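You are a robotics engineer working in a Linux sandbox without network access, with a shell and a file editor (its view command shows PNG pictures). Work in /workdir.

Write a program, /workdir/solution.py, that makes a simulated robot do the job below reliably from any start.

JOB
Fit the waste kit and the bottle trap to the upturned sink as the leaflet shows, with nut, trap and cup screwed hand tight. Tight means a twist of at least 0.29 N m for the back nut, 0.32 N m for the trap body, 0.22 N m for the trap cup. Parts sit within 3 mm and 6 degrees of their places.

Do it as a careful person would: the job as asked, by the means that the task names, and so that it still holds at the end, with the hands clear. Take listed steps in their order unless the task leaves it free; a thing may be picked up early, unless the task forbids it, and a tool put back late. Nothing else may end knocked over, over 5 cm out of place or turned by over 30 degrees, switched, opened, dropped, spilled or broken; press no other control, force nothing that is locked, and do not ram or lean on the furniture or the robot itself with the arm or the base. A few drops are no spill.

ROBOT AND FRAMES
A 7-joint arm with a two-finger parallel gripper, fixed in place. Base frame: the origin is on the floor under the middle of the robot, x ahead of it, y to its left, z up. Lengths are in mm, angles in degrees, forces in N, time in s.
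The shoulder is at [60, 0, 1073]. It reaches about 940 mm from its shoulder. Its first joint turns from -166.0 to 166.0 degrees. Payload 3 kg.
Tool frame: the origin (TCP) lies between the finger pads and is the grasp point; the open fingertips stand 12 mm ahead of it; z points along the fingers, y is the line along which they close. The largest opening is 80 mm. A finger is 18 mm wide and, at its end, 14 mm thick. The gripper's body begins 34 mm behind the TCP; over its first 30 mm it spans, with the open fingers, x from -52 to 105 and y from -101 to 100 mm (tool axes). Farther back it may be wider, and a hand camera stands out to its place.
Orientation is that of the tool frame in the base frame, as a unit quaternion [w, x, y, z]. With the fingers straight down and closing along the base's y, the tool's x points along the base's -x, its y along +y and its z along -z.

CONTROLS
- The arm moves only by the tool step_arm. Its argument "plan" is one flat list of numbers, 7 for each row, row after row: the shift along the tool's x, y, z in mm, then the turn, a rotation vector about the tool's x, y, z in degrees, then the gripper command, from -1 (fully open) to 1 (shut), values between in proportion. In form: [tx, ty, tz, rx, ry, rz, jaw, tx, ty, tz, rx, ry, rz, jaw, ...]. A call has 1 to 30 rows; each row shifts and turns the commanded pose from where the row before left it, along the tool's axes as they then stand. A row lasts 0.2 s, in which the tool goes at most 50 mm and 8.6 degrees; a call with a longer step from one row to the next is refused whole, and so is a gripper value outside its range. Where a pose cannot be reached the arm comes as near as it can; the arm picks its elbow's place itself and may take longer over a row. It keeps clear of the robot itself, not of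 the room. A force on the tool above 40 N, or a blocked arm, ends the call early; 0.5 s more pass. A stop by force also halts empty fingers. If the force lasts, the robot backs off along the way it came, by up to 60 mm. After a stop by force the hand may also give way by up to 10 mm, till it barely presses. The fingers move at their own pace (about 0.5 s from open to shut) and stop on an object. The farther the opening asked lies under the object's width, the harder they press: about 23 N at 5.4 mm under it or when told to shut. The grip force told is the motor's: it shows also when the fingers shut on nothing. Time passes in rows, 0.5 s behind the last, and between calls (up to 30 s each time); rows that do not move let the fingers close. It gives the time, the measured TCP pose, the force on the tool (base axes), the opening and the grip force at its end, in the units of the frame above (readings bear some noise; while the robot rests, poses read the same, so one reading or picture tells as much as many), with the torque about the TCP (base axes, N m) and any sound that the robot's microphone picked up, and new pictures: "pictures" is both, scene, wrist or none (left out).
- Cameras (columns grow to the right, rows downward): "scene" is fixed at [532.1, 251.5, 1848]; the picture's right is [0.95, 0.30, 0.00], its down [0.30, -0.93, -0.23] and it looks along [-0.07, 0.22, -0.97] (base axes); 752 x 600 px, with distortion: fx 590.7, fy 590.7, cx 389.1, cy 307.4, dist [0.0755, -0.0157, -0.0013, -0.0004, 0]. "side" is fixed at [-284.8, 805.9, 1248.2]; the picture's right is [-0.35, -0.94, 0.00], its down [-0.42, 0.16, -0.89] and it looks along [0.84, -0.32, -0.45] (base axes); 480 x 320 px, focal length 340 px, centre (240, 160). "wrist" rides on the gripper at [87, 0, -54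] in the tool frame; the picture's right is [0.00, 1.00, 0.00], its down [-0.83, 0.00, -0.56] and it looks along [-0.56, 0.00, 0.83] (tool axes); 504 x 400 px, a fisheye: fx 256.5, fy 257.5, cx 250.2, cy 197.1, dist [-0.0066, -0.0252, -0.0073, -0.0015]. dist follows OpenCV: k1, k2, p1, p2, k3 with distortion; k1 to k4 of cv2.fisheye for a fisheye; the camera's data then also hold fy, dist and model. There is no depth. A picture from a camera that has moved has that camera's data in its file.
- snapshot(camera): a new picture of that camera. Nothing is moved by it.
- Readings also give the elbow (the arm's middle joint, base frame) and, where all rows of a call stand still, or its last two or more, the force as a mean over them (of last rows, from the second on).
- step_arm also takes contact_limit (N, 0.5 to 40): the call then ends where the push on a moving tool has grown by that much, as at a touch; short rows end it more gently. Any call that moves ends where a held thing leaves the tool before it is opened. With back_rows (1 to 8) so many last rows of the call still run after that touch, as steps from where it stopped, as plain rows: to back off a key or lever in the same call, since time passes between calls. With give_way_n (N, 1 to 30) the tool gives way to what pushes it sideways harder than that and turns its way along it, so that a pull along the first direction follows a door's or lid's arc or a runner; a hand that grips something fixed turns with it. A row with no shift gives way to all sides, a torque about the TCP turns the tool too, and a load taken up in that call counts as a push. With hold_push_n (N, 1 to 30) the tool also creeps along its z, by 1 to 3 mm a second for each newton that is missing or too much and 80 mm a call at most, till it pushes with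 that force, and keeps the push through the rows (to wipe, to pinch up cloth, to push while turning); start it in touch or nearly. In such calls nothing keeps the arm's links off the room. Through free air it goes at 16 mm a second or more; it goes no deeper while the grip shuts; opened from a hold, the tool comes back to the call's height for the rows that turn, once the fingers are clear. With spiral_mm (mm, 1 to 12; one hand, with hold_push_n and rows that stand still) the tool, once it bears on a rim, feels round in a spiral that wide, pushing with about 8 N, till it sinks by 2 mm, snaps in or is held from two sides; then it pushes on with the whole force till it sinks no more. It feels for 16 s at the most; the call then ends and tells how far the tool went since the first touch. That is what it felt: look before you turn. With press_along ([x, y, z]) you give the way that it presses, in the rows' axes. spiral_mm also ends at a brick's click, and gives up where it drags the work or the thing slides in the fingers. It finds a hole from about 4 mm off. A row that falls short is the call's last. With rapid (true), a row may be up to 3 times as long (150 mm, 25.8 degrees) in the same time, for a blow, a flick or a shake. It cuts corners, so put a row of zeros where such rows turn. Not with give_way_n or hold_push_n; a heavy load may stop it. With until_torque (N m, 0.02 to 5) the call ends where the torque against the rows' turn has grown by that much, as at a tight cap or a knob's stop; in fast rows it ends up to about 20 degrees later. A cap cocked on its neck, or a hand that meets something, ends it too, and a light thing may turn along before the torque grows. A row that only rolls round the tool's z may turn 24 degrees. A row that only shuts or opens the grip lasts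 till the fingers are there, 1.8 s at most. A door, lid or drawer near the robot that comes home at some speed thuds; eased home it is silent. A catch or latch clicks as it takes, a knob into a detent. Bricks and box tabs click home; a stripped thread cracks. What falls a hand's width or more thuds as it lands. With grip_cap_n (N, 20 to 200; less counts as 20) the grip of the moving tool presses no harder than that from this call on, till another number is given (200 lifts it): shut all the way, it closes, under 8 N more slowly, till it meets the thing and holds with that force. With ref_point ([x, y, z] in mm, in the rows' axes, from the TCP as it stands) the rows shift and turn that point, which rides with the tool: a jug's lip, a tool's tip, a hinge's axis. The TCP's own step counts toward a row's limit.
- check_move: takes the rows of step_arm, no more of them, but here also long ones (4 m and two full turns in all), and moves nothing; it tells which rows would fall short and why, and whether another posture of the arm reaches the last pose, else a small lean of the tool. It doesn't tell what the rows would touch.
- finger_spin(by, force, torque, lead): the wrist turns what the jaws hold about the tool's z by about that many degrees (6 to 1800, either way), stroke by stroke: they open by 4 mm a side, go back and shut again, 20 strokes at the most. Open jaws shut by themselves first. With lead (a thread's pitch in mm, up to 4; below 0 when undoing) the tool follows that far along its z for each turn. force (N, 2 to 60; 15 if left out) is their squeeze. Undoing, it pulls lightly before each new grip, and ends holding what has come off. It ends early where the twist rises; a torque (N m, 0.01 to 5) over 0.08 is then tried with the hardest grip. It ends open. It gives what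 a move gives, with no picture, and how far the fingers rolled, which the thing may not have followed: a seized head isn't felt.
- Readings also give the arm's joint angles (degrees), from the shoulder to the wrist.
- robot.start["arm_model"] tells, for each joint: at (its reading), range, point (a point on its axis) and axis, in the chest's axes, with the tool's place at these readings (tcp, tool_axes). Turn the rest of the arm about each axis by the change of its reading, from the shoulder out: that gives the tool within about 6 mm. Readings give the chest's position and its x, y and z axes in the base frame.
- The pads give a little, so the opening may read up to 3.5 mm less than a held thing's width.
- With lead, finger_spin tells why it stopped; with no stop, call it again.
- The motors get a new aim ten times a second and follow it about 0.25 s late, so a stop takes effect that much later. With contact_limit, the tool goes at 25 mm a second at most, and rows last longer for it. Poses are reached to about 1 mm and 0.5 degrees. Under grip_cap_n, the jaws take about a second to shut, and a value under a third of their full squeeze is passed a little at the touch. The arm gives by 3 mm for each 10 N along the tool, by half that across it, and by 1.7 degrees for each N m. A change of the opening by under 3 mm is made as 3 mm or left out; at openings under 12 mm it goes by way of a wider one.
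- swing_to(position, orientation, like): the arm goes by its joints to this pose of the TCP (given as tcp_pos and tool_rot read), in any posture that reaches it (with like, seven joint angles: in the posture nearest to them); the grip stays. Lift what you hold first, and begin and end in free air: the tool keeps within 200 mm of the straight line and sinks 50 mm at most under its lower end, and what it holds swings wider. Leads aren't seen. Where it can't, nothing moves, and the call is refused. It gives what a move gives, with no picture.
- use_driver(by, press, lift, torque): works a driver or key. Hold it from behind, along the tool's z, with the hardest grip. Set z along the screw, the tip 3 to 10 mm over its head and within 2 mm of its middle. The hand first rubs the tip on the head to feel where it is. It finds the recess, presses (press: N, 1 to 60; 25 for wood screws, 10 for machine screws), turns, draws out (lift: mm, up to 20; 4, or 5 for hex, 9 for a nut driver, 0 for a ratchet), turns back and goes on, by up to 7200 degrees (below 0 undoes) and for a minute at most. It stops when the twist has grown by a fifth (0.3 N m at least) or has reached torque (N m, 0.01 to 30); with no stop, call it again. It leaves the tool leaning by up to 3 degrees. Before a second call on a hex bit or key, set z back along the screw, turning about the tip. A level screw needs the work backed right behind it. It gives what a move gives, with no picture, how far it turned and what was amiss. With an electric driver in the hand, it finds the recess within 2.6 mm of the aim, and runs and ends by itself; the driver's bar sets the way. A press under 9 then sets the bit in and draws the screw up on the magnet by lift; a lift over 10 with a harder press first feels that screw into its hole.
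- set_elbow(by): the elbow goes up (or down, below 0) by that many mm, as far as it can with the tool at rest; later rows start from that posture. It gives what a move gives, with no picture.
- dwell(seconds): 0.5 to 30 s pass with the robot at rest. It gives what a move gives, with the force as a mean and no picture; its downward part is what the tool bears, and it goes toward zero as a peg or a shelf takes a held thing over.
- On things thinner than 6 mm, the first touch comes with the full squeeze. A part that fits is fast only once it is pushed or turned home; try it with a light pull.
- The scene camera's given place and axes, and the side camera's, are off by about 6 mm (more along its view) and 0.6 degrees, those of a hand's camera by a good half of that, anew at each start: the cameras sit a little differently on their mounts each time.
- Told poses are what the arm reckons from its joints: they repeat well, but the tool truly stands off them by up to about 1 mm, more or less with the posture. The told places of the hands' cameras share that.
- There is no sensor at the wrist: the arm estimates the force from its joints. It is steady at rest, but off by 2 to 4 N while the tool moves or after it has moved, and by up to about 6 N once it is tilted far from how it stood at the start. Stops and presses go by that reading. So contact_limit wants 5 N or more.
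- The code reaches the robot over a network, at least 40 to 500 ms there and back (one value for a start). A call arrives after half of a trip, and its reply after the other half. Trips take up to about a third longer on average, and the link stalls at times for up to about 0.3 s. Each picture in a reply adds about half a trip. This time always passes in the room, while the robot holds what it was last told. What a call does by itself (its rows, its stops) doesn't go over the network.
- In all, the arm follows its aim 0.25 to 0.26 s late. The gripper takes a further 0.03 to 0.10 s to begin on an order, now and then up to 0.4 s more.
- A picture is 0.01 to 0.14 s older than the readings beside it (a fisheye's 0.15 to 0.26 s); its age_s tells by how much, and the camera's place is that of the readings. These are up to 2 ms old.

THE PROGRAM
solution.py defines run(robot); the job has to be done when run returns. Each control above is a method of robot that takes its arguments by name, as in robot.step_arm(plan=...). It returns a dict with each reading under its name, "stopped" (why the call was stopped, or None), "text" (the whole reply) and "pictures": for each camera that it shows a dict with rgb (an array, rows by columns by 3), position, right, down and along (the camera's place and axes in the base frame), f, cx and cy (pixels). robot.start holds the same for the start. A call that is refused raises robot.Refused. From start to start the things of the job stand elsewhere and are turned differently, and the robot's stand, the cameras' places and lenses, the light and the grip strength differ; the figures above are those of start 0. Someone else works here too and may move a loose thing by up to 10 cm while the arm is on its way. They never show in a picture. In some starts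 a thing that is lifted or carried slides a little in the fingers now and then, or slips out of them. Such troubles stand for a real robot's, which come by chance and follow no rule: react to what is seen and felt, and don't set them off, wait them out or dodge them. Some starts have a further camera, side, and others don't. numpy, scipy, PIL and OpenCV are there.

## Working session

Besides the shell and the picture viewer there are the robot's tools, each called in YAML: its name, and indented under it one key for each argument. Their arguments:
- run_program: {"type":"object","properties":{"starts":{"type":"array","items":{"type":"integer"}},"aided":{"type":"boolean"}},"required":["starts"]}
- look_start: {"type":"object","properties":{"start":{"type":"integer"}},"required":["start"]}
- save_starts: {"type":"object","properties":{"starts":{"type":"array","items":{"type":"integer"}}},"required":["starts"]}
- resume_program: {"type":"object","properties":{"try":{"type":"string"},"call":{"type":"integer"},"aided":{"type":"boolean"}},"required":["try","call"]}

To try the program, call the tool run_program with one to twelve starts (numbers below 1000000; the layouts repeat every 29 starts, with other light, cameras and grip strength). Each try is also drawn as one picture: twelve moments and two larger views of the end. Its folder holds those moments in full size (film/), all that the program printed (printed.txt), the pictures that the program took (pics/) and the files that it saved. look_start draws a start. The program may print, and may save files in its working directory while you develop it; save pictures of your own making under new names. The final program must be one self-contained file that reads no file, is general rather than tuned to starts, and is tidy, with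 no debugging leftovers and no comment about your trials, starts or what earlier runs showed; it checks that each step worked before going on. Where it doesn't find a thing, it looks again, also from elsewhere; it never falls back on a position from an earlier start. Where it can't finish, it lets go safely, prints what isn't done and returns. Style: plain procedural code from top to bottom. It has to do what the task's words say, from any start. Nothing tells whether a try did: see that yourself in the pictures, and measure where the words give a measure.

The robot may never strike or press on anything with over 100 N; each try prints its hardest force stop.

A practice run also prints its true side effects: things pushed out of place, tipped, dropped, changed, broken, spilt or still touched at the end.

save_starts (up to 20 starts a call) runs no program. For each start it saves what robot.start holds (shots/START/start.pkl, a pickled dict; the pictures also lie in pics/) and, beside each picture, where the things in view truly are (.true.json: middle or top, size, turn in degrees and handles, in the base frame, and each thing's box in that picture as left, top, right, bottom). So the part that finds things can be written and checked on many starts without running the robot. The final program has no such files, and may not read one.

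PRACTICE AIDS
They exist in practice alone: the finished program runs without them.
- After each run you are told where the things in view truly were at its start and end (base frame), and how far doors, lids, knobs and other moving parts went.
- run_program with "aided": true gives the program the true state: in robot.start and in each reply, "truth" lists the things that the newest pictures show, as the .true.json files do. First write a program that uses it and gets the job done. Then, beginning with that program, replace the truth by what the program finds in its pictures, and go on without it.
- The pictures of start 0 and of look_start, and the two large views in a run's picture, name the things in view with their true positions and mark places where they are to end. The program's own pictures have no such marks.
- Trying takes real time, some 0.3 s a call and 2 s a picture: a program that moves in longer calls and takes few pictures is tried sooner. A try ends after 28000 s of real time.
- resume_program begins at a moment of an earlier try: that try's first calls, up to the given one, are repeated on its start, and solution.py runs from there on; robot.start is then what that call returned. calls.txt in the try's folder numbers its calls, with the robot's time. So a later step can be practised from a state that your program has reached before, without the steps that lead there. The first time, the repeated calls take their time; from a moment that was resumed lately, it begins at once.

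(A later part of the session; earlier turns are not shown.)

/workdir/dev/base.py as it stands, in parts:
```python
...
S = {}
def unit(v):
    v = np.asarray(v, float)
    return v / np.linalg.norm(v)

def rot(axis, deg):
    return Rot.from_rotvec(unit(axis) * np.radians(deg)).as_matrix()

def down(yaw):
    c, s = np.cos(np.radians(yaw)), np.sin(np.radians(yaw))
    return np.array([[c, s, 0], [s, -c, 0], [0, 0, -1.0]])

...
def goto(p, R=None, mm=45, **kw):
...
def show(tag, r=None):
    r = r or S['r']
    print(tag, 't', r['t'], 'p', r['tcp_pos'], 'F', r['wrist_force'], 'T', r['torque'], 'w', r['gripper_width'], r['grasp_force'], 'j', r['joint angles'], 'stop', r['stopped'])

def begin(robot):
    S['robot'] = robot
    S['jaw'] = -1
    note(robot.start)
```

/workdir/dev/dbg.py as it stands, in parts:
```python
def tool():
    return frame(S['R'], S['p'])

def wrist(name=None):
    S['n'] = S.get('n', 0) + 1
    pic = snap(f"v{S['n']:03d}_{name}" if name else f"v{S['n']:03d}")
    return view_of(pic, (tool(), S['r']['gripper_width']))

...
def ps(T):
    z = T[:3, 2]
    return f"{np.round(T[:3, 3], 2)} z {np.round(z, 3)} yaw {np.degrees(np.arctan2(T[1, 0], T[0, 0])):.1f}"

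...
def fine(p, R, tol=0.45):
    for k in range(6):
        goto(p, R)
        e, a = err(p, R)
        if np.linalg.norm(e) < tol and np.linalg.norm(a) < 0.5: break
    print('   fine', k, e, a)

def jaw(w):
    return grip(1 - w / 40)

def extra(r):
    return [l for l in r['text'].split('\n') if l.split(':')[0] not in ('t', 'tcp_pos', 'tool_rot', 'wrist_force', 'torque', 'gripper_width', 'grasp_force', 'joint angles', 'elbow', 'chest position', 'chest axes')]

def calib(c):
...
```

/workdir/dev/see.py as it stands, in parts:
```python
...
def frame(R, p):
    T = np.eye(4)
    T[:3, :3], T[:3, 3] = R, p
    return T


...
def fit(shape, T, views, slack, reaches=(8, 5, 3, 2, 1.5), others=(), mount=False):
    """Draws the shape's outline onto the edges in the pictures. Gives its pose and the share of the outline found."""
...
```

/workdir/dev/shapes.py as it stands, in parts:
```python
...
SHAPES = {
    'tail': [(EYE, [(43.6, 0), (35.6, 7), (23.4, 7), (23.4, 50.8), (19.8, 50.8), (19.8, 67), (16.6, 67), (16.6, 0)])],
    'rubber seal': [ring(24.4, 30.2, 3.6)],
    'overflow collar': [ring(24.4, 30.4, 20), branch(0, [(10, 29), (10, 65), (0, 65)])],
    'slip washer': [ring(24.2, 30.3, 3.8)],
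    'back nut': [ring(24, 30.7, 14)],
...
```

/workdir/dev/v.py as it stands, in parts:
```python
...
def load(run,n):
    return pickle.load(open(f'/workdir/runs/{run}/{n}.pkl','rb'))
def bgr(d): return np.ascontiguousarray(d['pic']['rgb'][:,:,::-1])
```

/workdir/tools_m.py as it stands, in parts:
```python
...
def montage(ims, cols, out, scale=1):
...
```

```bash
cd /workdir; cat dev/shapes.py dev/see.py dev/dbg.py
```

```text
EYE = np.eye(4)
ALONG_X = np.array([[0, 0, 1, 0], [0, 1, 0, 0], [-1, 0, 0, 0], [0, 0, 0, 1.0]])


def ring(inner, outer, height):
    return (EYE, [(inner, -height / 2), (outer, -height / 2), (outer, height / 2), (inner, height / 2), (inner, -height / 2)])


def branch(z, profile):
    return (ALONG_X + np.outer([0, 0, z, 0], [0, 0, 0, 1]), profile)


SHAPES = {
    'tail': [(EYE, [(43.6, 0), (35.6, 7), (23.4, 7), (23.4, 50.8), (19.8, 50.8), (19.8, 67), (16.6, 67), (16.6, 0)])],
    'rubber seal': [ring(24.4, 30.2, 3.6)],
    'overflow collar': [ring(24.4, 30.4, 20), branch(0, [(10, 29), (10, 65), (0, 65)])],
    'slip washer': [ring(24.2, 30.3, 3.8)],
    'back nut': [ring(24, 30.7, 14)],
    'trap body': [(EYE, [(20.5, -43.5), (26.9, -43.5), (26.9, -25.7), (21, -25.7), (21, -15.5), (28.9, -10.8), (28.9, 27.8), (30.8, 27.8),
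                         (30.8, 31.7), (26, 31.7), (26, 43.5), (23.8, 43.5), (20.5, -43.5)]),
                  branch(8.1, [(18.5, 24), (18.5, 45.6), (22.1, 45.6), (22.1, 61.5), (17.6, 61.5), (17.6, 24)])],
    'dip tube': [ring(14, 16.4, 75)],
    'cup seal': [ring(27.6, 30.5, 3.2)],
    'trap cup': [(EYE, [(27, -25), (30.8, -25), (30, 19), (23, 25), (0, 25)])],
}

# ---------------------------------------------------------------- cameras

def view_of(pic, held=None):
    """A picture with its camera's pose; a wrist picture also keeps the tool's pose and the opening."""
    v = dict(pic, img=cv2.GaussianBlur(pic['rgb'].astype(np.float32), (0, 0), 0.7), hand=held,
             told=frame(np.array([pic['right'], pic['down'], pic['along']], float).T, pic['position']))
    return v


def frame(R, p):
    T = np.eye(4)
    T[:3, :3], T[:3, 3] = R, p
    return T


def nudge(d):
    """The frame of a small shift d[:3] (mm) and turn d[3:] (degrees)."""
    return frame(Rot.from_rotvec(np.radians(d[3:])).as_matrix(), d[:3])


def apply(T, P):
    return P @ T[:3, :3].T + T[:3, 3]


def camera(v):
    return v['told'] @ nudge(S['mount']) if v['hand'] else v['told']


def project(v, P, C=None):
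    C = camera(v) if C is None else C
    X = (P - C[:3, 3]) @ C[:3, :3]
    k = v.get('dist', [0] * 5)
    if v.get('model') == 'fisheye':
        r = np.hypot(X[..., 0], X[..., 1]) + 1e-9
        a = np.minimum(np.arctan2(r, X[..., 2]), 1.35)
        s = a * np.polyval([k[3], k[2], k[1], k[0], 1], a * a) / r
        x, y = X[..., 0] * s, X[..., 1] * s
    else:
        x, y = (np.clip(X[..., i] / np.maximum(X[..., 2], 1), -1.2, 1.2) for i in (0, 1))
        r2 = x * x + y * y
        s = np.polyval([k[4], k[1], k[0], 1], r2)
        x, y = x * s + 2 * k[2] * x * y + k[3] * (r2 + 2 * x * x), y * s + k[2] * (r2 + 2 * y * y) + 2 * k[3] * x * y
    return np.stack([v['f'] * x + v['cx'], v.get('fy', v['f']) * y + v['cy']], -1)


def sample(img, uv):
    uv = uv.astype(np.float32)
    return cv2.remap(img, uv[..., 0], uv[..., 1], cv2.INTER_LINEAR, borderMode=cv2.BORDER_REPLICATE)


# ---------------------------------------------------------------- outlines of turned shapes

def hidden(shape, P, eye):
    """Which of the points P the shape hides from the eye (all in the shape's frame)."""
    out = np.zeros(len(P), bool)
    for F, prof in shape:
        inv = np.linalg.inv(F)
        A = apply(inv, P)
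        D = apply(inv, eye) - A
        far = np.linalg.norm(D, axis=1)
        D = D / far[:, None]
        for (r0, z0), (r1, z1) in zip(prof[:-1], prof[1:]):
            with np.errstate(all='ignore'):
                if z0 == z1:
                    t = (z0 - A[:, 2]) / D[:, 2]
                    r = np.hypot(A[:, 0] + t * D[:, 0], A[:, 1] + t * D[:, 1])
                    out |= (t > 0.8) & (t < far) & (r > min(r0, r1)) & (r < max(r0, r1))
                    continue
                k = (r1 - r0) / (z1 - z0)
                r = r0 + k * (A[:, 2] - z0) - 0.05
                a = D[:, 0] ** 2 + D[:, 1] ** 2 - (k * D[:, 2]) ** 2
                b = A[:, 0] * D[:, 0] + A[:, 1] * D[:, 1] - r * k * D[:, 2]
                root = np.sqrt(b * b - a * (A[:, 0] ** 2 + A[:, 1] ** 2 - r * r))
                for t in ((-b + root) / a, (-b - root) / a):
                    z = A[:, 2] + t * D[:, 2]
                    out |= (t > 0.8) & (t < far) & (z > min(z0, z1)) & (z < max(z0, z1))
    return out


def in_box(P, eye, lo, hi):
    """Which of the lines from the points P to the eye pass through the box."""
    with np.errstate(all='ignore'):
        a, b = (lo - P) / (eye - P), (hi - P) / (eye - P)
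    near, far = np.minimum(a, b).max(1), np.maximum(a, b).min(1)
    return (near < far) & (far > 0) & (near < 1)


def outline(shape, T, v, gap=3.0, others=()):
    """The visible edge points of a shape at pose T, with their directions, in the shape's frame."""
    eye = camera(v)[:3, 3]
    local = apply(np.linalg.inv(T), eye)
    P, D = [], []
    for F, prof in shape:
        e = apply(np.linalg.inv(F), local)
        p, d = [], []
        for r, z in dict.fromkeys(prof):
            if r > 0:
                a = np.linspace(0, 2 * np.pi, int(2 * np.pi * r / gap), endpoint=False)
                p.append(np.c_[r * np.cos(a), r * np.sin(a), z + 0 * a])
                d.append(np.c_[-np.sin(a), np.cos(a), 0 * a])
        for (r0, z0), (r1, z1) in zip(prof[:-1], prof[1:]):
            c = (r0 + (r1 - r0) / (z1 - z0) * (e[2] - z0)) / (np.hypot(e[0], e[1]) + 1e-9) if z1 > z0 else 2
            n = int(np.hypot(r1 - r0, z1 - z0) / gap + 0.5)
            if abs(c) < 1 and n:
                for a in np.arctan2(e[1], e[0]) + np.array([1, -1]) * np.arccos(c):
                    ends = np.array([[r * np.cos(a), r * np.sin(a), z] for r, z in ((r0, z0), (r1, z1))])
                    p.append(ends[0] + (np.arange(n)[:, None] + 0.5) / n * (ends[1] - ends[0]))
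                    d.append(np.tile(unit(ends[1] - ends[0]), (n, 1)))
        P.append(apply(F, np.vstack(p)))
        D.append(np.vstack(d) @ F[:3, :3].T)
    P, D = np.vstack(P), np.vstack(D)
    keep = ~hidden(shape, P, local)
    P, D = P[keep], D[keep]
    W = apply(T, P)
    uv = project(v, W)
    h, w = v['img'].shape[:2]
    keep = (uv[:, 0] > 4) & (uv[:, 0] < w - 5) & (uv[:, 1] > 4) & (uv[:, 1] < h - 5)
    for other, U in others:
        inv = np.linalg.inv(U)
        keep &= ~hidden(other, apply(inv, W), apply(inv, eye))
    if v['hand']:
        inv, half = np.linalg.inv(v['hand'][0]), v['hand'][1] / 2
        A, e = apply(inv, W), apply(inv, eye)
        keep &= np.hypot(uv[:, 0] - v['cx'], uv[:, 1] - v['cy']) < 240
        keep &= ~in_box(A, e, np.array([-35, -102, -100]), np.array([22, 102, -33]))
        for s in (1, -1):
            for x, y0, y1, z0, z1 in ((11, -1.5, 17, -14, 14), (13, 2, 30, -36, -8)):
                ys = sorted([s * (half + y0), s * (half + y1)])
                keep &= ~in_box(A, e, np.array([-x, ys[0], z0]), np.array([x, ys[1], z1]))
    return P[keep], D[keep]


def edges_near(v, W, D, reach):
    """For points W with directions D: the pixel of the best edge across each, the way across, and its strength."""
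    uv = project(v, W)
    t = project(v, W + 0.5 * D) - uv
    t /= np.linalg.norm(t, axis=1)[:, None] + 1e-9
    n = t[:, ::-1] * [1, -1]
    s = np.arange(-reach - 1.0, reach + 1.01, 0.5)
    line = uv[:, None] + s[None, :, None] * n[:, None]
    prof = sum(sample(v['img'], line + k * t[:, None]) for k in (-1.2, 0, 1.2)) / 3
    g = np.linalg.norm(prof[:, 2:] - prof[:, :-2], axis=2)
    s = s[2:-2]
    a, b, c = g[:, :-2], g[:, 1:-1], g[:, 2:]
    merit = np.sqrt(b) * (b >= a) * (b > c) * np.exp(-(s / reach) ** 2)
    i, j = np.arange(len(W)), merit.argmax(1)
    a, b, c = a[i, j], b[i, j], c[i, j]
    at = s[j] + 0.25 * (a - c) / np.minimum(a - 2 * b + c, -1e-6)
    found = merit[i, j] > 0
    return uv + np.where(found, at, 0)[:, None] * n, n, b * found


def shifted(T, d):
    """The pose T shifted by d[:3] and turned about its own middle by d[3:], along the base's axes."""
    return frame(nudge(d)[:3, :3] @ T[:3, :3], T[:3, 3] + d[:3])


def fit(shape, T, views, slack, reaches=(8, 5, 3, 2, 1.5), others=(), mount=False):
    """Draws the shape's outline onto the edges in the pictures. Gives its pose and the share of the outline found."""
    sigma = np.r_[slack, [4, 4, 4, 0.4, 0.4, 0.4] if mount else []]
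    total = np.r_[np.zeros(6), S['mount'] if mount else []]
    share = 0
    for reach in reaches:
        rows, miss, weight, seen = [], [], [], []
        for v in views:
            P, D = outline(shape, T, v, others=others)
            if len(P) < 8:
                continue
            W, C = apply(T, P), camera(v)
            goal, n, strength = edges_near(v, W, D @ T[:3, :3].T, reach)
            uv = project(v, W, C)
            moved = [project(v, apply(shifted(T, d), P), C) for d in 0.01 * np.eye(6)]
            if mount:
                moved += [project(v, W, C @ nudge(d)) for d in 0.01 * np.eye(6)]
            rows.append(((np.array(moved) - uv) * n).sum(2).T / 0.01)
            miss.append(((goal - uv) * n).sum(1))
            weight.append(np.clip((strength - 4) / 20, 0, 1))
            seen.append((strength > 6) & (np.abs(miss[-1]) < 1))
        if not rows:
            return T, 0
        J, miss, weight = np.vstack(rows), np.concatenate(miss), np.concatenate(weight)
        d = np.zeros(len(sigma))
        for _ in range(6):
            w = 0.5 * weight / (1 + ((miss - J @ d) / (0.35 * reach)) ** 2) ** 2
            d = np.linalg.solve(J.T @ (J * w[:, None]) + np.diag(sigma ** -2.0), J.T @ (w * miss) - total / sigma ** 2)
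        total += d
        T = shifted(T, d[:6])
        if mount:
            S['mount'] = total[6:].copy()
        share = np.concatenate(seen).mean()
    return T, share

def tool():
    return frame(S['R'], S['p'])

def wrist(name=None):
    S['n'] = S.get('n', 0) + 1
    pic = snap(f"v{S['n']:03d}_{name}" if name else f"v{S['n']:03d}")
    return view_of(pic, (tool(), S['r']['gripper_width']))

def truth(name):
    r = S['robot'].snapshot(camera='wrist')
    for t in r.get('truth') or []:
        if t['name'] == name:
            print('   TRUE', name, t['centre'], t['yaw'], t['tilt'], t['foot_top_z'])
            return t
    print('   TRUE', name, 'not seen')

def ps(T):
    z = T[:3, 2]
    return f"{np.round(T[:3, 3], 2)} z {np.round(z, 3)} yaw {np.degrees(np.arctan2(T[1, 0], T[0, 0])):.1f}"

def err(p, R):
    return np.round(S['p'] - p, 2), np.round(np.degrees(Rot.from_matrix(S['R'] @ R.T).as_rotvec()), 2)

def fine(p, R, tol=0.45):
    for k in range(6):
        goto(p, R)
        e, a = err(p, R)
        if np.linalg.norm(e) < tol and np.linalg.norm(a) < 0.5: break
    print('   fine', k, e, a)

def jaw(w):
    return grip(1 - w / 40)

def extra(r):
    return [l for l in r['text'].split('\n') if l.split(':')[0] not in ('t', 'tcp_pos', 'tool_rot', 'wrist_force', 'torque', 'gripper_width', 'grasp_force', 'joint angles', 'elbow', 'chest position', 'chest axes')]

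def calib(c):
    goto([c[0], c[1], 1050], down(225))
    V = []
    for yaw, z in ((135, 965), (225, 945), (315, 965), (225, 1000)):
        goto([c[0], c[1], z], down(yaw)); V.append(wrist('tail'))
    tail, q = fit(SHAPES['tail'], frame(np.eye(3), c), V, [5, 5, .2, .01, .01, .01], (12, 10, 8, 6, 4, 3, 2, 2, 1.5), mount=True)
    print('tail', ps(tail), q, S['mount'].round(2))
    return tail
```

```bash
cd /workdir; cat dev/kin0.py dev/v.py dev/vt.py dev/e6.py tools_m.py; ls start0/pics; cat shots/0/pics/*scene.true.json
```

```text
def fk(q):
    m = S['arm']
    R, t = np.eye(3), np.zeros(3)
    axes, points = [], []
    for a, p, d in zip(m['axis'], m['point'], np.radians(np.asarray(q) - m['at'])):
        axes.append(R @ a); points.append(R @ p + t)
        Q = Rot.from_rotvec(a * d).as_matrix()
        t = t + R @ (p - Q @ p)
        R = R @ Q
    return R @ m['tcp'] + t, R @ m['tool'], np.array(axes), np.array(points)

def set_arm(start):
    m = start['arm_model']
    c, A = np.array(start['chest position']), np.array(start['chest axes'])
    S['arm'] = dict(at=np.array(m['at']), axis=np.array([unit(a) for a in m['axis']]) @ A, point=np.array(m['point']) @ A + c,
                    tcp=np.array(m['tcp']) @ A + c, tool=Rot.from_matrix((np.array(m['tool_axes']) @ A).T).as_matrix(), range=np.array(m['range']))

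def ik(p, R, q0):
    lo, hi = S['arm']['range'].T
    q = np.array(q0, float)
    for i in range(150):
        t, Q, ax, pt = fk(q)
        e = np.r_[p - t, 300 * Rot.from_matrix(R @ Q.T).as_rotvec()]
        if np.linalg.norm(e) < 0.5: return q
        J = np.r_[np.cross(ax, t - pt).T, 300 * ax.T]
        d = np.degrees(J.T @ np.linalg.solve(J @ J.T + 400 * np.eye(6), e))
        q = np.clip(q + d * min(1, 15 / np.abs(d).max()), lo + 3, hi - 3)
    return None
import sys,pickle,cv2,numpy as np
sys.path.insert(0,'/workdir'); sys.path.insert(0,'/workdir/dev')
from tools_m import montage
def load(run,n):
    return pickle.load(open(f'/workdir/runs/{run}/{n}.pkl','rb'))
def bgr(d): return np.ascontiguousarray(d['pic']['rgb'][:,:,::-1])
import sys,pickle,cv2,numpy as np,json,glob
sys.path.insert(0,'/workdir')
from tools_m import montage
from scipy.optimize import least_squares
exec(open('/workdir/dev/base.py').read())
exec(open('/workdir/dev/see.py').read())
S['mount']=np.zeros(6)
def lv(run,n):
    d=pickle.load(open(f'/workdir/runs/{run}/{n}.pkl','rb'))
    return view_of(d['pic'],(frame(d['R'],d['p']),d['w']))
def draw(v,items,sc=4,crop=None,pad=14):
    im=cv2.resize(np.ascontiguousarray(v['rgb'][:,:,::-1]),None,fx=sc,fy=sc,interpolation=cv2.INTER_CUBIC)
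    U=[]
    for shape,T in items:
        P,D=outline(shape,T,v,2.0)
        uv=project(v,apply(T,P)); U.append(uv)
        for u in uv: cv2.circle(im,(int((u[0]+.5)*sc),int((u[1]+.5)*sc)),1,(0,255,0),-1)
    U=np.vstack(U)
    if len(U)==0: return im[:100,:100]
    a=np.maximum(U.min(0)-pad,0).astype(int)*sc; b=(U.max(0)+pad).astype(int)*sc
    return im[a[1]:b[1],a[0]:b[0]]
def devfit(views,build,x0,sig,reaches=(8,6,4,3,2,2,1.5,1.5)):
    """build(x)->(shape,T); x[:6] is the mount"""
    x=np.array(x0,float); x0=x.copy(); sig=np.array(sig,float)
    for reach in reaches:
        rows=[];res=[];wt=[]
        S['mount']=x[:6]; shape,T=build(x)
        for v in views:
            P,D=outline(shape,T,v,2.0)
            if len(P)==0: continue
            W=apply(T,P); tgt,n,g=edges_near(v,W,D@T[:3,:3].T,reach)
            uv=project(v,W); r=((tgt-uv)*n).sum(1)
            # attach each point to a profile segment
            att=[]
            best=np.full(len(P),1e9); info=np.zeros((len(P),4))
            for fi,(F,prof) in enumerate(shape):
                A=apply(np.linalg.inv(F),P); rr=np.hypot(A[:,0],A[:,1]); ph=np.arctan2(A[:,1],A[:,0])
                for si,(a,b) in enumerate(zip(prof[:-1],prof[1:])):
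                    a=np.array(a);b=np.array(b); q=np.c_[rr,A[:,2]]
                    t=np.clip((q-a)@(b-a)/((b-a)@(b-a)+1e-9),0,1); d=np.linalg.norm(q-a-t[:,None]*(b-a),axis=1)
                    m=d<best; best[m]=d[m]; info[m]=np.c_[0*t+fi,0*t+si,t,ph][m]
            def pts(shape,T):
                out=np.zeros((len(P),3))
                for fi,(F,prof) in enumerate(shape):
                    m=info[:,0]==fi; pr=np.array(prof,float); si=info[m,1].astype(int); t=info[m,2:3]
                    q=pr[si]*(1-t)+pr[si+1]*t
                    out[m]=apply(F,np.c_[q[:,0]*np.cos(info[m,3]),q[:,0]*np.sin(info[m,3]),q[:,1]])
                return apply(T,out)
            J=[]
            u0=project(v,pts(shape,T))
            for k in range(len(x)):
                y=x.copy(); y[k]+=0.01; S['mount']=y[:6]
                J.append(((project(v,pts(*build(y)))-u0)*n).sum(1)/0.01)
            S['mount']=x[:6]
            rows.append(np.array(J).T); res.append(r); wt.append(np.clip((g-5)/25,0,1))
        J=np.vstack(rows); r=np.concatenate(res); w0=np.concatenate(wt); d=np.zeros(len(x))
        for it in range(6):
            w=w0/(1+((r-J@d)/(reach*0.3))**2)**2
            d=np.linalg.solve(J.T@(J*w[:,None])+np.diag(1/sig**2),J.T@(w*r)+(x0-x)/sig**2)
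        x=x+d
    S['mount']=x[:6]
    print('rms',np.sqrt((w*r*r).sum()/w.sum()),'inl',w.sum()/len(w))
    return x

def run(robot):
    np.set_printoptions(suppress=True, linewidth=200)
    begin(robot)
    a = np.degrees(np.arctan2(S['p'][1], S['p'][0] - 60))
    def at(az, d, z): return np.array([60 + d * np.cos(np.radians(az)), d * np.sin(np.radians(az)), z])
    def arc(a0, a1, d, z):
        for b in np.linspace(a0, a1, 2 + int(abs(a1 - a0) / 35))[1:]:
            goto(at(b, d, z), down(b + 180))
    goto(at(a, 380, 1150), down(a + 180))
    park = -35 if a < 45 else 125
    arc(a, park, 330, 1150); show('park')
    snap('scene', 'scene')
    b = park
    for k, az in enumerate((15, 45, 75) if a < 45 else (75, 45, 15)):
        arc(b, az, 480, 1080); b = az; show('over'); snap(f'over{int(az)}')
import cv2, numpy as np, sys
def montage(ims, cols, out, scale=1):
    ims=[cv2.resize(i,None,fx=scale,fy=scale,interpolation=cv2.INTER_AREA if scale<1 else cv2.INTER_CUBIC) for i in ims]
    h=max(i.shape[0] for i in ims); w=max(i.shape[1] for i in ims)
    rows=(len(ims)+cols-1)//cols
    M=np.zeros((rows*h,cols*w,3),np.uint8)
    for k,i in enumerate(ims):
        M[k//cols*h:k//cols*h+i.shape[0],k%cols*w:k%cols*w+i.shape[1]]=i
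    cv2.imwrite(out,M)
000_scene.json
000_scene.png
000_side.json
000_side.png
000_wrist.json
000_wrist.png
{"time_s": 0.0, "things": [{"name": "rubber seal", "centre": [255.0, 693.0, 762.0], "size": [61.0, 61.0, 4.0], "yaw": -45.0, "tilt": 0, "foot_top_z": [760.0, 764.0], "box": [313, 170, 344, 200]}, {"name": "overflow collar", "centre": [185.0, 622.0, 762.0], "size": [96.0, 61.0, 20.0], "yaw": 120.0, "tilt": 0, "foot_top_z": [752.0, 772.0], "box": [268, 183, 302, 232]}, {"name": "slip washer", "centre": [325.0, 764.0, 762.0], "size": [61.0, 61.0, 4.0], "yaw": -45.0, "tilt": 0, "foot_top_z": [760.0, 764.0], "box": [357, 149, 387, 178]}, {"name": "dip tube", "centre": [793.0, 285.0, 789.0], "size": [33.0, 33.0, 75.0], "yaw": 2.0, "tilt": 0, "foot_top_z": [752.0, 827.0], "box": [531, 461, 561, 482]}, {"name": "cup seal", "centre": [615.0, 332.0, 762.0], "size": [62.0, 62.0, 4.0], "yaw": -45.0, "tilt": 0, "foot_top_z": [760.0, 764.0], "box": [435, 397, 469, 431]}, {"name": "back nut", "centre": [322.0, 480.0, 758.0], "size": [62.0, 62.0, 14.0], "yaw": 58.0, "tilt": 23, "foot_top_z": [737.0, 779.0], "box": [311, 278, 342, 310]}, {"name": "trap body", "centre": [722.0, 459.0, 780.0], "size": [92.0, 61.0, 87.0], "yaw": -138.0, "tilt": 86, "foot_top_z": [741.0, 818.0], "box": [498, 332, 562, 388]}, {"name": "trap cup", "centre": [708.0, 176.0, 777.0], "size": [62.0, 62.0, 50.0], "yaw": 0.0, "tilt": 0, "foot_top_z": [752.0, 802.0], "box": [461, 498, 500, 539]}]}
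```

View /workdir/start0/pics/000_scene.png

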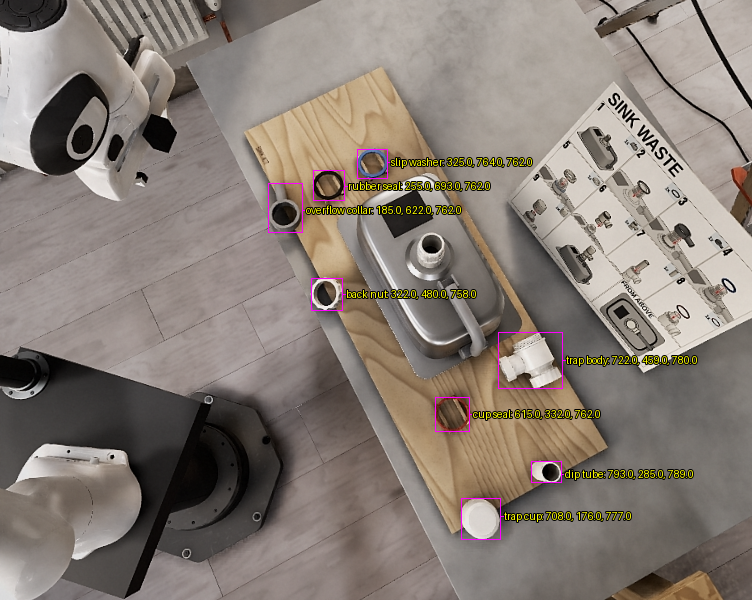

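```bash
cd /workdir; cat > tmp/a.py <<'E'
import sys; sys.path.insert(0,'/workdir/dev')
from v import *
ims=[bgr(load(f'010_start{k}','scene')) for k in range(29,41)]
montage(ims[:6],3,'tmp/m.png',0.8)
montage(ims[6:],3,'tmp/m2.png',0.8)
E
python3 tmp/a.py
```

```text
(no output)
```

View /workdir/tmp/m.png

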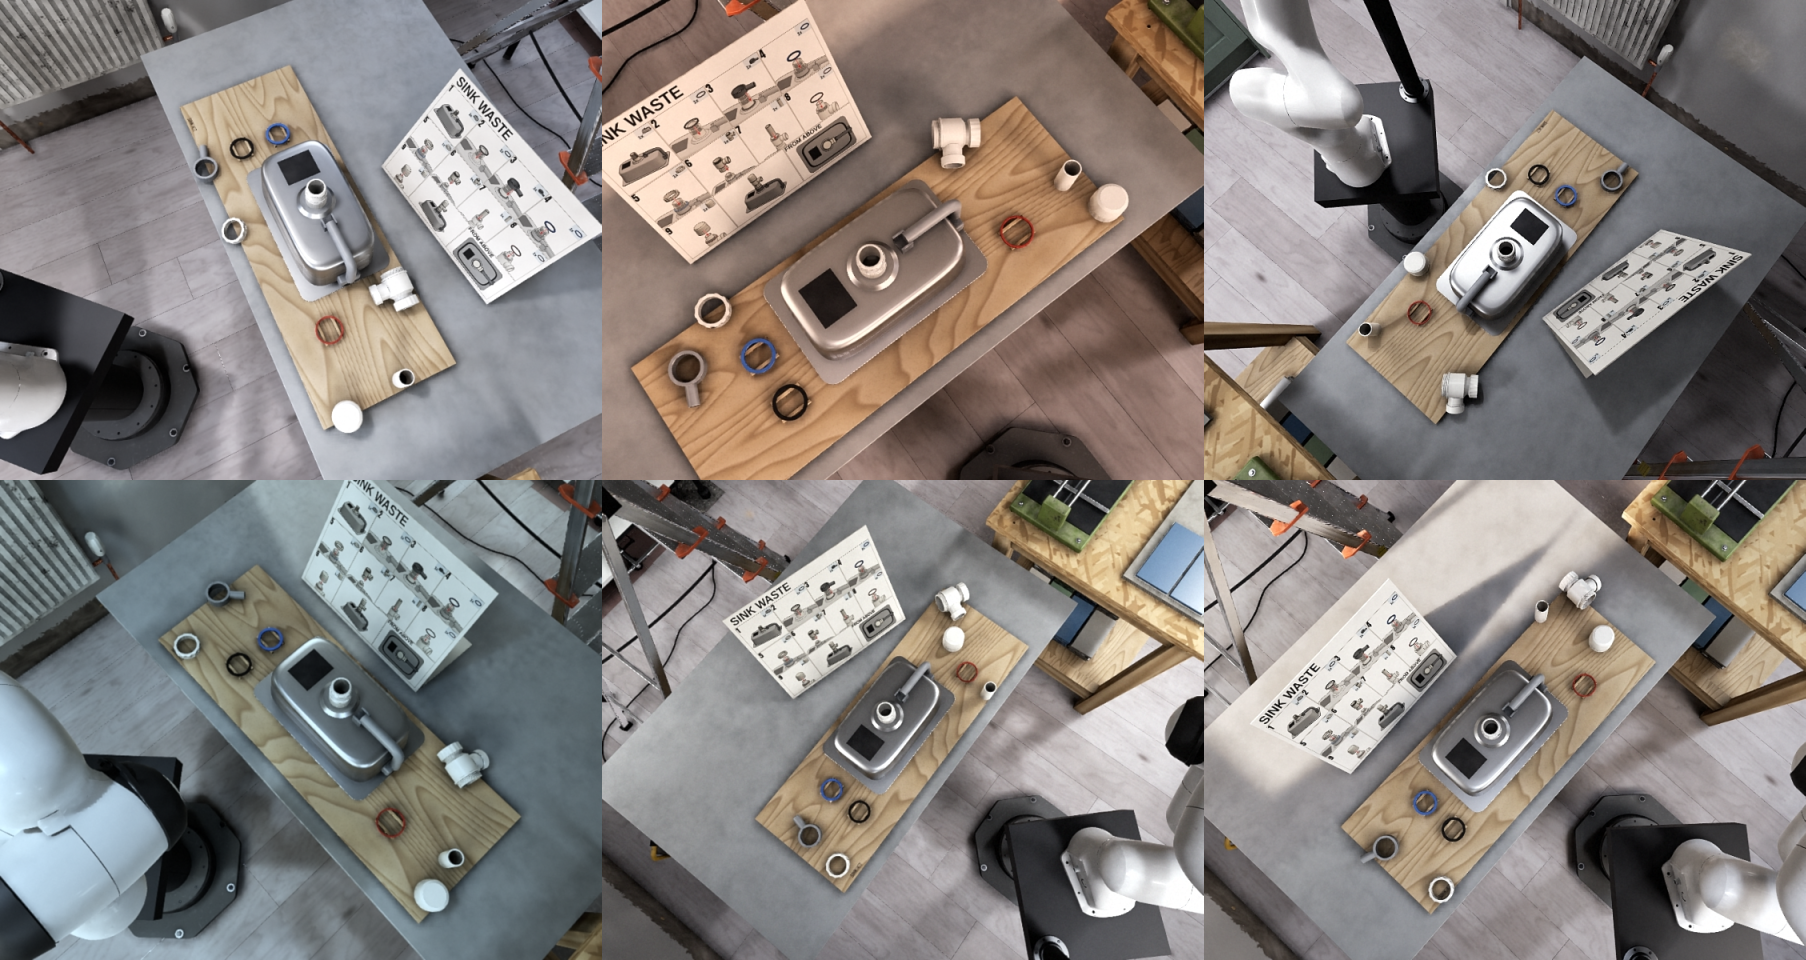

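```bash
cd /workdir; ls runs/004_start4 runs/004_start4/* | head -80; ls tmp
```

```text
runs/004_start4/back_nut0.pkl
runs/004_start4/back_nut1.pkl
runs/004_start4/calls.txt
runs/004_start4/cup_seal0.pkl
runs/004_start4/cup_seal1.pkl
runs/004_start4/dip_tube0.pkl
runs/004_start4/dip_tube1.pkl
runs/004_start4/film.png
runs/004_start4/leaf.pkl
runs/004_start4/leaf0.pkl
runs/004_start4/leaf1.pkl
runs/004_start4/leaf2.pkl
runs/004_start4/leaf3.pkl
runs/004_start4/leaf4.pkl
runs/004_start4/leaf5.pkl
runs/004_start4/overflow_collar0.pkl
runs/004_start4/overflow_collar1.pkl
runs/004_start4/printed.txt
runs/004_start4/rubber_seal0.pkl
runs/004_start4/rubber_seal1.pkl
runs/004_start4/slip_washer0.pkl
runs/004_start4/slip_washer1.pkl
runs/004_start4/solution.py
runs/004_start4/tail0.pkl
runs/004_start4/tail1.pkl
runs/004_start4/tail2.pkl
runs/004_start4/tail3.pkl
runs/004_start4/tail4.pkl

runs/004_start4:
back_nut0.pkl
back_nut1.pkl
calls.txt
cup_seal0.pkl
cup_seal1.pkl
dip_tube0.pkl
dip_tube1.pkl
film
film.png
leaf.pkl
leaf0.pkl
leaf1.pkl
leaf2.pkl
leaf3.pkl
leaf4.pkl
leaf5.pkl
overflow_collar0.pkl
overflow_collar1.pkl
pics
printed.txt
rubber_seal0.pkl
rubber_seal1.pkl
slip_washer0.pkl
slip_washer1.pkl
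solution.py
tail0.pkl
tail1.pkl
tail2.pkl
tail3.pkl
tail4.pkl

runs/004_start4/film:
00_0s.png
01_11s.png
02_17s.png
03_32s.png
04_48s.png
05_54s.png
06_66s.png
07_73s.png
08_86s.png
09_98s.png
10_104s.png
11_115s.png

runs/004_start4/pics:
000_scene.json
000_scene.png
000_side.json
000_side.png
004_start4.png
005_start22.png
a.png
a.py
b.png
m.png
m2.png
```

```bash
cd /workdir; cat > tmp/a.py <<'E'
import sys; sys.path.insert(0,'/workdir/dev')
from v import *
ims=[bgr(load('004_start4',f'leaf{k}')) for k in range(6)]
montage(ims,3,'tmp/m.png',1.3)
E
python3 tmp/a.py
```

```text
(no output)
```

View /workdir/tmp/m.png

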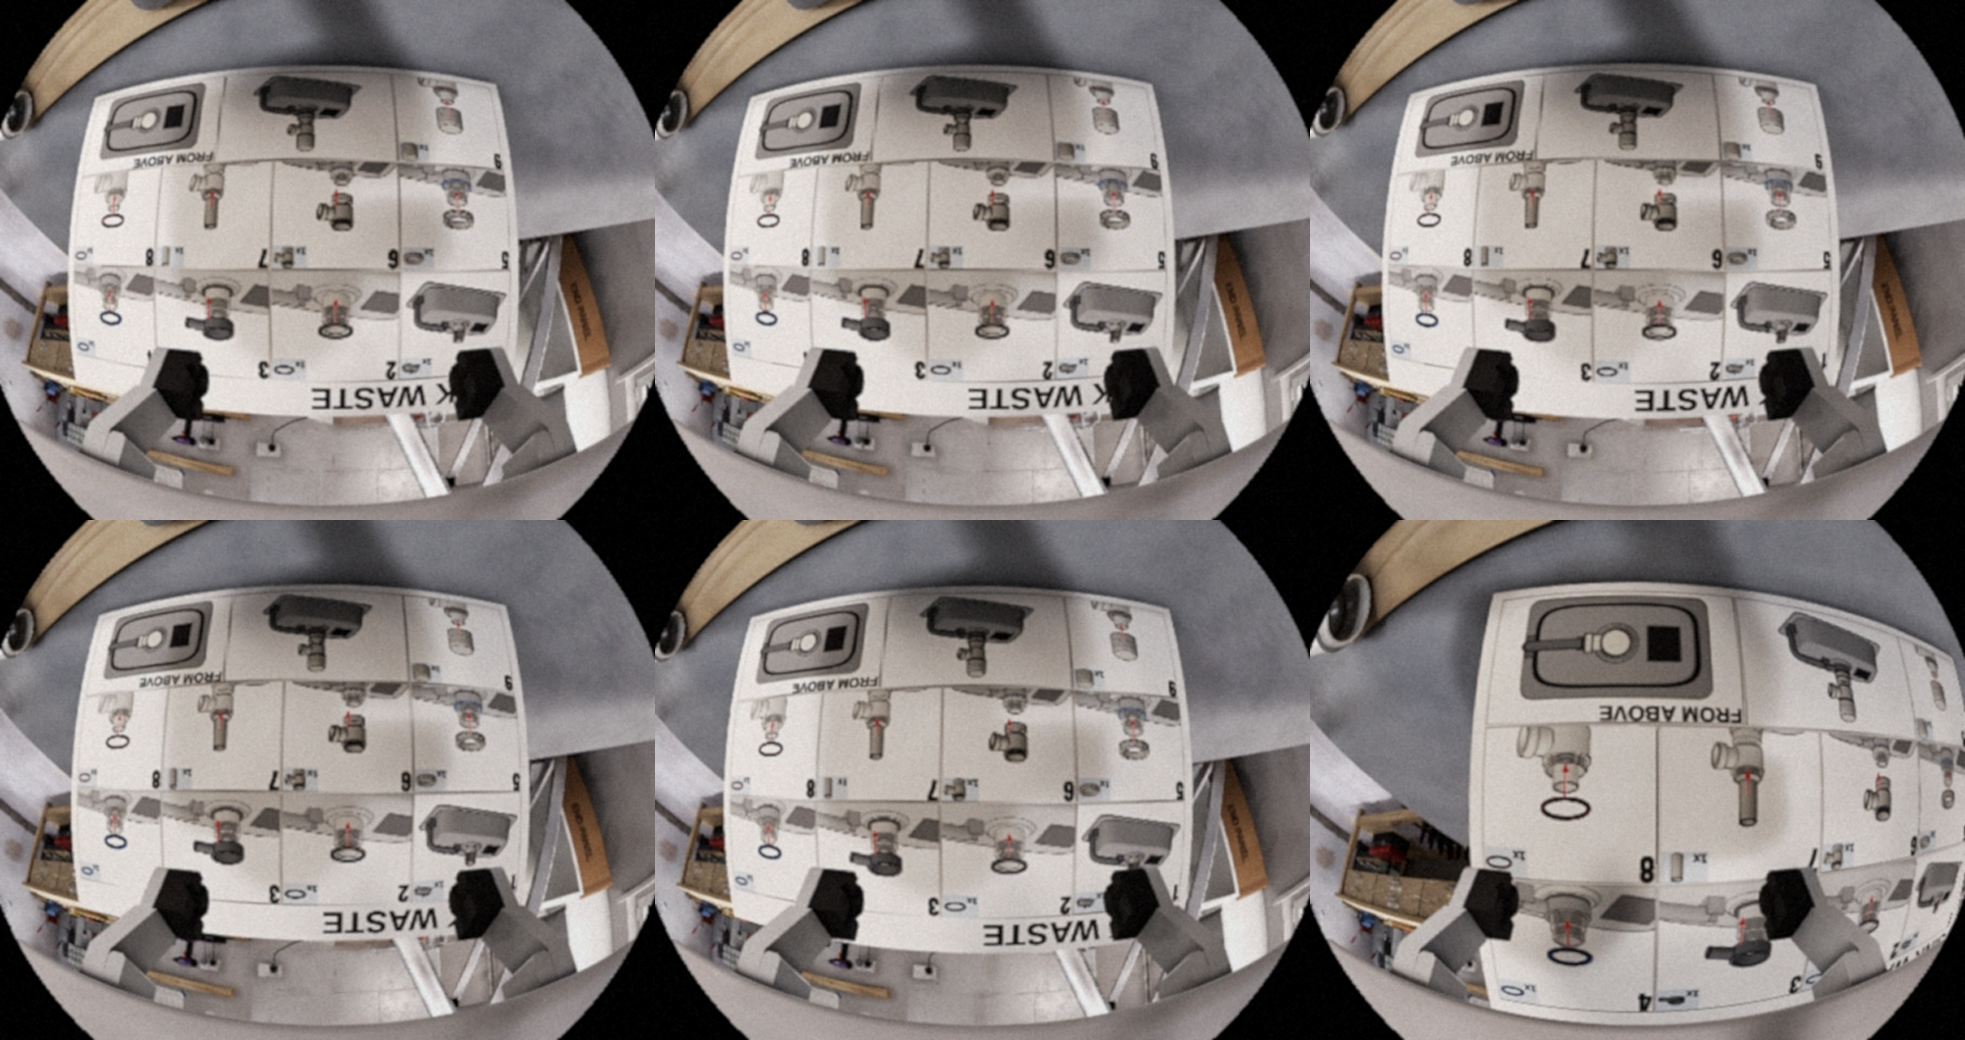

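```bash
cd /workdir; cat > tmp/a.py <<'E'
import json,glob,numpy as np
u=np.array([.7071,-.7071]); v=np.array([.7071,.7071])
for k in range(29):
    th={}
    for f in glob.glob(f'shots/{k}/pics/*.true.json'):
        for t in json.load(open(f))['things']: th[t['name']]=t
    s=[n for n in th if 'sink' in n and 'leaf' not in n]
    c=np.array(th[s[0]]['centre'][:2]) if s else None
    if c is None and 'cup seal' in th: c=np.array(th['cup seal']['centre'][:2])-260*u+90*v
    o=f'{k:2d} {np.round(c).astype(int)}'
    for n in ('overflow collar','back nut','trap body','dip tube','trap cup'):
        if n in th:
            t=th[n]; p=np.array(t['centre'][:2]); 
            o+=f" |{n.split()[1][:4]} ({(p-c)@u:4.0f},{(p-c)@v+30:4.0f}) d{np.hypot(*(p-[60,0])):.0f} y{t['yaw']:.0f} t{t['tilt']}"
    print(o)
E
python3 tmp/a.py; cat dev/e5.py
```

```text
 0 [495 579] |coll (-249,-159) d634 y120 t0 |nut ( -52,-163) d547 y58 t23 |body ( 246, 105) d806 y-138 t86 |tube ( 419,  33) d786 y2 t0 |cup ( 436,-105) d671 y0 t0
 1 [460 474] |coll (-365,  79) d787 y-157 t0 |nut (-271, 156) d811 y-141 t0 |body ( 276, 145) d766 y-169 t87 |tube ( 394, -37) d648 y-145 t0 |cup ( 426,-120) d599 y-157 t0
 2 [391 401] |coll (-387, 114) d743 y133 t0 |nut (-165,-147) d402 y-121 t0 |body ( 336, 157) d705 y-9 t85 |tube ( 364,-122) d482 y-105 t0 |cup ( 163,-151) d355 y129 t0
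 3 [533 330] |coll (-424,  39) d661 y0 t0 |nut (-377,-121) d500 y-2 t0 |body ( 273, 150) d783 y30 t86 |tube ( 390, -27) d708 y63 t0 |cup ( 414,-105) d673 y29 t0
 4 [497 507] |coll (-379,  24) d788 y33 t0 |nut (-397,-102) d697 y-5 t0 |body ( 406,  98) d817 y-158 t85 |tube ( 238,-144) d528 y64 t0 |cup ( 311,  31) d718 y44 t0
 5 [427 507] |coll (-416,  42) d814 y114 t0 |nut (-380,-138) d657 y128 t0 |body ( 448, 121) d790 y-53 t85 |tube ( 321, 154) d775 y133 t0 |cup ( 380, -10) d642 y61 t0
 6 [462 472] |coll (-414, 104) d833 y-158 t0 |nut (-391, -24) d715 y45 t0 |body ( 346,  89) d739 y-164 t86 |tube ( 383, -29) d651 y-57 t0 |cup ( 344,-112) d560 y52 t0
 7 [460 473] |coll (-404,  43) d778 y175 t0 |nut (-350,-117) d619 y70 t0 |body ( 308, 182) d811 y-34 t74 |tube ( 318,-142) d519 y152 t0 |cup ( 433,  27) d723 y-130 t0
 8 [533 401] |coll (-345, -80) d587 y50 t0 |nut (-213,-147) d469 y119 t0 |body ( 326, 104) d788 y103 t86 |tube ( 246, 211) d852 y133 t90 |cup ( 406, -80) d683 y114 t0
 9 [495 579] |coll (-284,-153) d659 y-17 t0 |nut (-400, -88) d782 y157 t0 |body ( 355, -85) d653 y25 t86 |tube ( 310,  11) d729 y4 t0 |cup ( 455, -70) d711 y-126 t18
10 [424 509] |coll (-299,-145) d598 y-40 t0 |nut (-357, 156) d874 y72 t0 |body ( 312, 171) d786 y-141 t86 |tube ( 235,  41) d642 y-31 t0 |cup ( 389,-155) d519 y-59 t0
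11 [391 542] |coll (-436,   0) d829 y-35 t0 |nut (-394,-125) d713 y-23 t0 |body ( 284, 176) d775 y116 t109 |tube ( 436,  -3) d651 y134 t0 |cup ( 274,  38) d637 y-160 t0
12 [391 401] |coll (-362, 121) d734 y-157 t0 |nut (-245, 165) d716 y164 t21 |body ( 317, 176) d716 y116 t108 |tube ( 435, 100) d703 y-17 t0 |cup ( 391,  -7) d589 y150 t0
13 [495 509] |coll (-354,  11) d766 y162 t0 |nut (-299,-141) d609 y-127 t0 |body ( 247, 133) d795 y65 t86 |tube ( 421, 120) d842 y170 t0 |cup ( 433, -18) d727 y57 t0
14 [462 472] |coll (-377,  29) d750 y126 t0 |nut (-449, -77) d714 y37 t20 |body ( 443,  31) d734 y159 t78 |tube ( 404, 135) d805 y-112 t0 |cup ( 375,-137) d556 y-61 t0
15 [533 401] |coll (-385,  66) d735 y51 t0 |nut (-433,-111) d612 y36 t0 |body ( 279,  72) d738 y30 t86 |tube ( 407,  79) d809 y120 t0 |cup ( 395, -61) d690 y-29 t0
16 [427 507] |coll (-375,-155) d642 y-71 t0 |nut ( -65,-155) d463 y-117 t0 |body ( 469,  66) d751 y-18 t100 |tube ( 108,-147) d441 y53 t0 |cup ( 279,  41) d654 y77 t0
17 [497 436] |coll (-448,  47) d776 y111 t15 |nut (-207,-142) d491 y151 t0 |body ( 433,-101) d652 y-24 t86 |tube ( 332, -72) d614 y99 t0 |cup (  85,-141) d454 y-170 t0
18 [531 332] |coll (-353,  40) d632 y-135 t0 |nut (-449, -78) d579 y67 t18 |body ( 271, 117) d752 y-168 t86 |tube ( 277,  11) d664 y-72 t0 |cup ( 421, -81) d691 y-119 t0
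19 [460 544] |coll (-409,  -8) d811 y-44 t0 |nut (-103,-151) d528 y-157 t0 |body ( 266,  68) d725 y57 t86 |tube ( 396, 103) d796 y-126 t0 |cup ( 454, -66) d671 y23 t19
20 [497 507] |coll (-421,  29) d816 y-44 t0 |nut (-372, -94) d687 y-127 t0 |body ( 190,-148) d509 y105 t84 |tube ( 381, -97) d635 y-96 t0 |cup ( 434, -18) d729 y135 t0
21 [321 471] |coll (-434,  92) d822 y-6 t0 |nut (-429, -92) d700 y-174 t0 |body ( 357, 157) d677 y-51 t76 |tube ( 325, -23) d497 y-158 t0 |cup ( 371,-138) d415 y35 t0
22 [568 507] |coll (-343, -44) d729 y41 t0 |nut ( -91,-145) d550 y180 t0 |body ( 176,-146) d570 y-19 t87 |tube ( 502, -82) d787 y-138 t90 |cup ( 322,-147) d630 y154 t0
23 [568 436] |coll (-424,-125) d634 y46 t0 |nut (-317,-152) d554 y-134 t0 |body ( 342, 178) d906 y-13 t72 |tube ( 231,  13) d709 y83 t0 |cup ( 424, -68) d741 y92 t0
24 [533 401] |coll (-387, -52) d633 y-89 t0 |nut (-245, 151) d764 y-81 t0 |body ( 259, 101) d755 y170 t86 |tube ( 424,   6) d761 y-20 t0 |cup ( 451, 108) d858 y-108 t19
25 [462 471] |coll (-397,  87) d808 y-108 t0 |nut (-367,-111) d632 y-107 t0 |body ( 327, 120) d760 y143 t86 |tube ( 414,  98) d777 y11 t0 |cup ( 109,-154) d438 y-99 t0
26 [320 542] |coll (-152,-149) d524 y-20 t0 |nut (-367, -65) d737 y70 t0 |body ( 432, 145) d721 y-65 t66 |tube ( 295,-142) d407 y-120 t0 |cup ( 453, -77) d525 y75 t18
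27 [427 507] |coll (-436,  17) d808 y-45 t0 |nut (-148,-157) d497 y-141 t0 |body ( 273, 121) d730 y-136 t86 |tube ( 366, -60) d592 y-116 t0 |cup ( 357, 142) d775 y113 t0
28 [532 472] |coll (-421,  55) d810 y-110 t0 |nut (-269,-151) d556 y-138 t0 |body ( 448,-104) d697 y31 t110 |tube ( 360, 121) d840 y69 t0 |cup ( 346, -17) d711 y-148 t0

def tz(n):
    for t in S['robot'].snapshot(camera='wrist')['truth']:
        if t['name'] == n: return t

def run(robot):
    np.set_printoptions(suppress=True, linewidth=200)
    begin(robot); S['mount'] = np.zeros(6)
    T = {t['name']: t for t in robot.start['truth']}
    for n, yaw in (('rubber seal', 135), ('cup seal', 315)):
        p = np.array(T[n]['centre']); R = down(yaw)
        goto([S['p'][0], S['p'][1], 1000]); goto([p[0], p[1], 1000], R)
        for w, ahead in ((44, 3), (48, 3), (48, 6), (52, 3), (52, 6), (54, 3), (0, 4)):
            goto(p + [0, 0, 50], R)
            t = tz(n); p = np.array(t['centre'])
            g = p + [0, 0, ahead] + (R[:, 1] * 28 if w == 0 else 0)
            jaw(74 if w else 24)
            goto(g, R); goto(g, R); p0 = S['p']
            jaw(65 if w else 16); jaw(w); out = [(S['r']['gripper_width'], S['r']['grasp_force'])]
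            wrist('grip')
            for dz, mm in ((30, 10), (150, 45), (-150, 45), (150, 45), (-150, 45)):
                goto(S['p'] + [0, 0, dz], mm=mm); t = tz(n)
                out.append((np.round(R.T @ (t['centre'] - S['p']), 1).tolist(), t['tilt'], S['r']['gripper_width'], S['r']['grasp_force']) if t else None)
            print(n, w, ahead, *out)
            wrist('held')
            if t and t['centre'][2] > 770:
                goto(p0 + [0, 0, 0.5], mm=10)
            jaw(74 if w else 24)
        goto(S['p'] + [0, 0, 50])
```

```bash
cd /workdir; cat >> dev/dbg.py <<'E'


def tz(n):
    for t in S['robot'].snapshot(camera='wrist')['truth']:
        if t['name'] == n: return t

def tp(n):
    t = tz(n)
    print('   TRUE', n, t and (t['centre'], t['yaw'], t['tilt'], t['foot_top_z']))
    return t

def over(p, R, z=1020):
    goto([S['p'][0], S['p'][1], max(z, S['p'][2])])
    goto([p[0], p[1], z], R)

def upright(c, yaw=0):
    return frame(rot([0, 0, 1], yaw), c)

def locate(n, c, yaw=0):
    T, q = fit(SHAPES[n], upright(c, yaw), [wrist(n[:4])], [5, 5, .3, .1, .1, 5])
    print('  found', n, ps(T), round(q, 2))
    return T

def in_hand(n, T, slack=(2, 2, 2, 3, 3, 3)):
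    T, q = fit(SHAPES[n], T, [wrist('held')], slack, (6, 4, 3, 2, 1.5))
    G = np.linalg.inv(tool()) @ T
    print('  in hand', n, ps(G), round(q, 2))
    return G

def to(T, **kw):
    return goto(T[:3, 3], T[:3, :3], **kw)
E
cat > dev/e7.py <<'E'

def run(robot):
    np.set_printoptions(suppress=True, linewidth=200)
    begin(robot); S['mount'] = np.zeros(6)
    T = {t['name']: t for t in robot.start['truth']}
    sink = [t for n, t in T.items() if 'sink' in n and 'leaf' not in n]
    c = np.array([495 - 2.5, 579 + 2.5, 852.])
    tail = calib(c); c = tail[:3, 3]
    print([(t['name'], t['centre']) for t in robot.snapshot(camera='wrist')['truth']])
    U, V = unit([1, -1, 0]), unit([1, 1, 0])
    # seal
    n = 'rubber seal'; p = np.array([*(c + -246.4 * U - 90 * V)[:2], 762]); R = down(135)
    over(p, R); goto(p + [0, 0, 50], R); T0 = locate(n, p); p = T0[:3, 3]
    g = p + [0, 0, 8] + R[:, 1] * 27.3
    jaw(24); goto(g + [0, 0, 25], R); goto(g, R, mm=10); fine(g, R); jaw(16); jaw(0); show('gripped')
    G = np.linalg.inv(tool()) @ T0
    goto(S['p'] + [0, 0, 30], mm=10); G = in_hand(n, tool() @ G); tp(n)
    over(c, R, 980); G = in_hand(n, tool() @ G); tp(n)
    g = np.array([c[0], c[1], 0]) - R @ G[:3, 3]; g[2] = 919 + 12 + 1.5
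    goto(g + [0, 0, 15], R); fine(g, R); G = in_hand(n, tool() @ G); tp(n); show('above')
    jaw(18); robot.dwell(seconds=1); wrist('dropped'); tp(n)
    goto(S['p'] + [0, 0, 40]); wrist('dropped'); tp(n)
    # collar
    n = 'overflow collar'; t = T[n]; yaw = t['yaw']; p = np.array(t['centre']) - 17.4 * rot([0, 0, 1], yaw)[:, 0]
    R = down(yaw + 180); jaw(80)
    over(p, R); goto(p + [0, 0, 50], R); T0 = locate(n, p, yaw); p = T0[:3, 3]
    g = p + [0, 0, 6]
    goto(g, R, mm=10); fine(g, R); jaw(66); jaw(0); show('gripped')
    G = np.linalg.inv(tool()) @ T0
    goto(S['p'] + [0, 0, 30], mm=10); G = in_hand(n, tool() @ G); tp(n)
    W = upright([c[0], c[1], 940], -45) @ np.linalg.inv(G)
    over(W[:3, 3], W[:3, :3], 990); G = in_hand(n, tool() @ G); tp(n)
    W = upright([c[0], c[1], 932], -45) @ np.linalg.inv(G)
    to(W); fine(W[:3, 3], W[:3, :3]); show('above'); wrist('above')
    W = upright([c[0], c[1], 914], -45) @ np.linalg.inv(G)
    to(W, mm=5, contact_limit=8); show('in1'); fine(W[:3, 3], W[:3, :3]); wrist('in1'); tp(n)
    for z in (905, 895, 885, 880, 875, 872):
        W = upright([c[0], c[1], z], -45) @ np.linalg.inv(G)
        r = to(W, mm=3, contact_limit=8); show(f'in {z}')
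        if r['stopped']: print(extra(r)); break
    wrist('in'); tp(n)
    jaw(75); goto(S['p'] + [0, 0, 70]); wrist('in'); tp(n); tp('rubber seal')
E
cat dev/base.py dev/shapes.py dev/see.py dev/dbg.py dev/e7.py > solution.py
```

```text
(no output)
```

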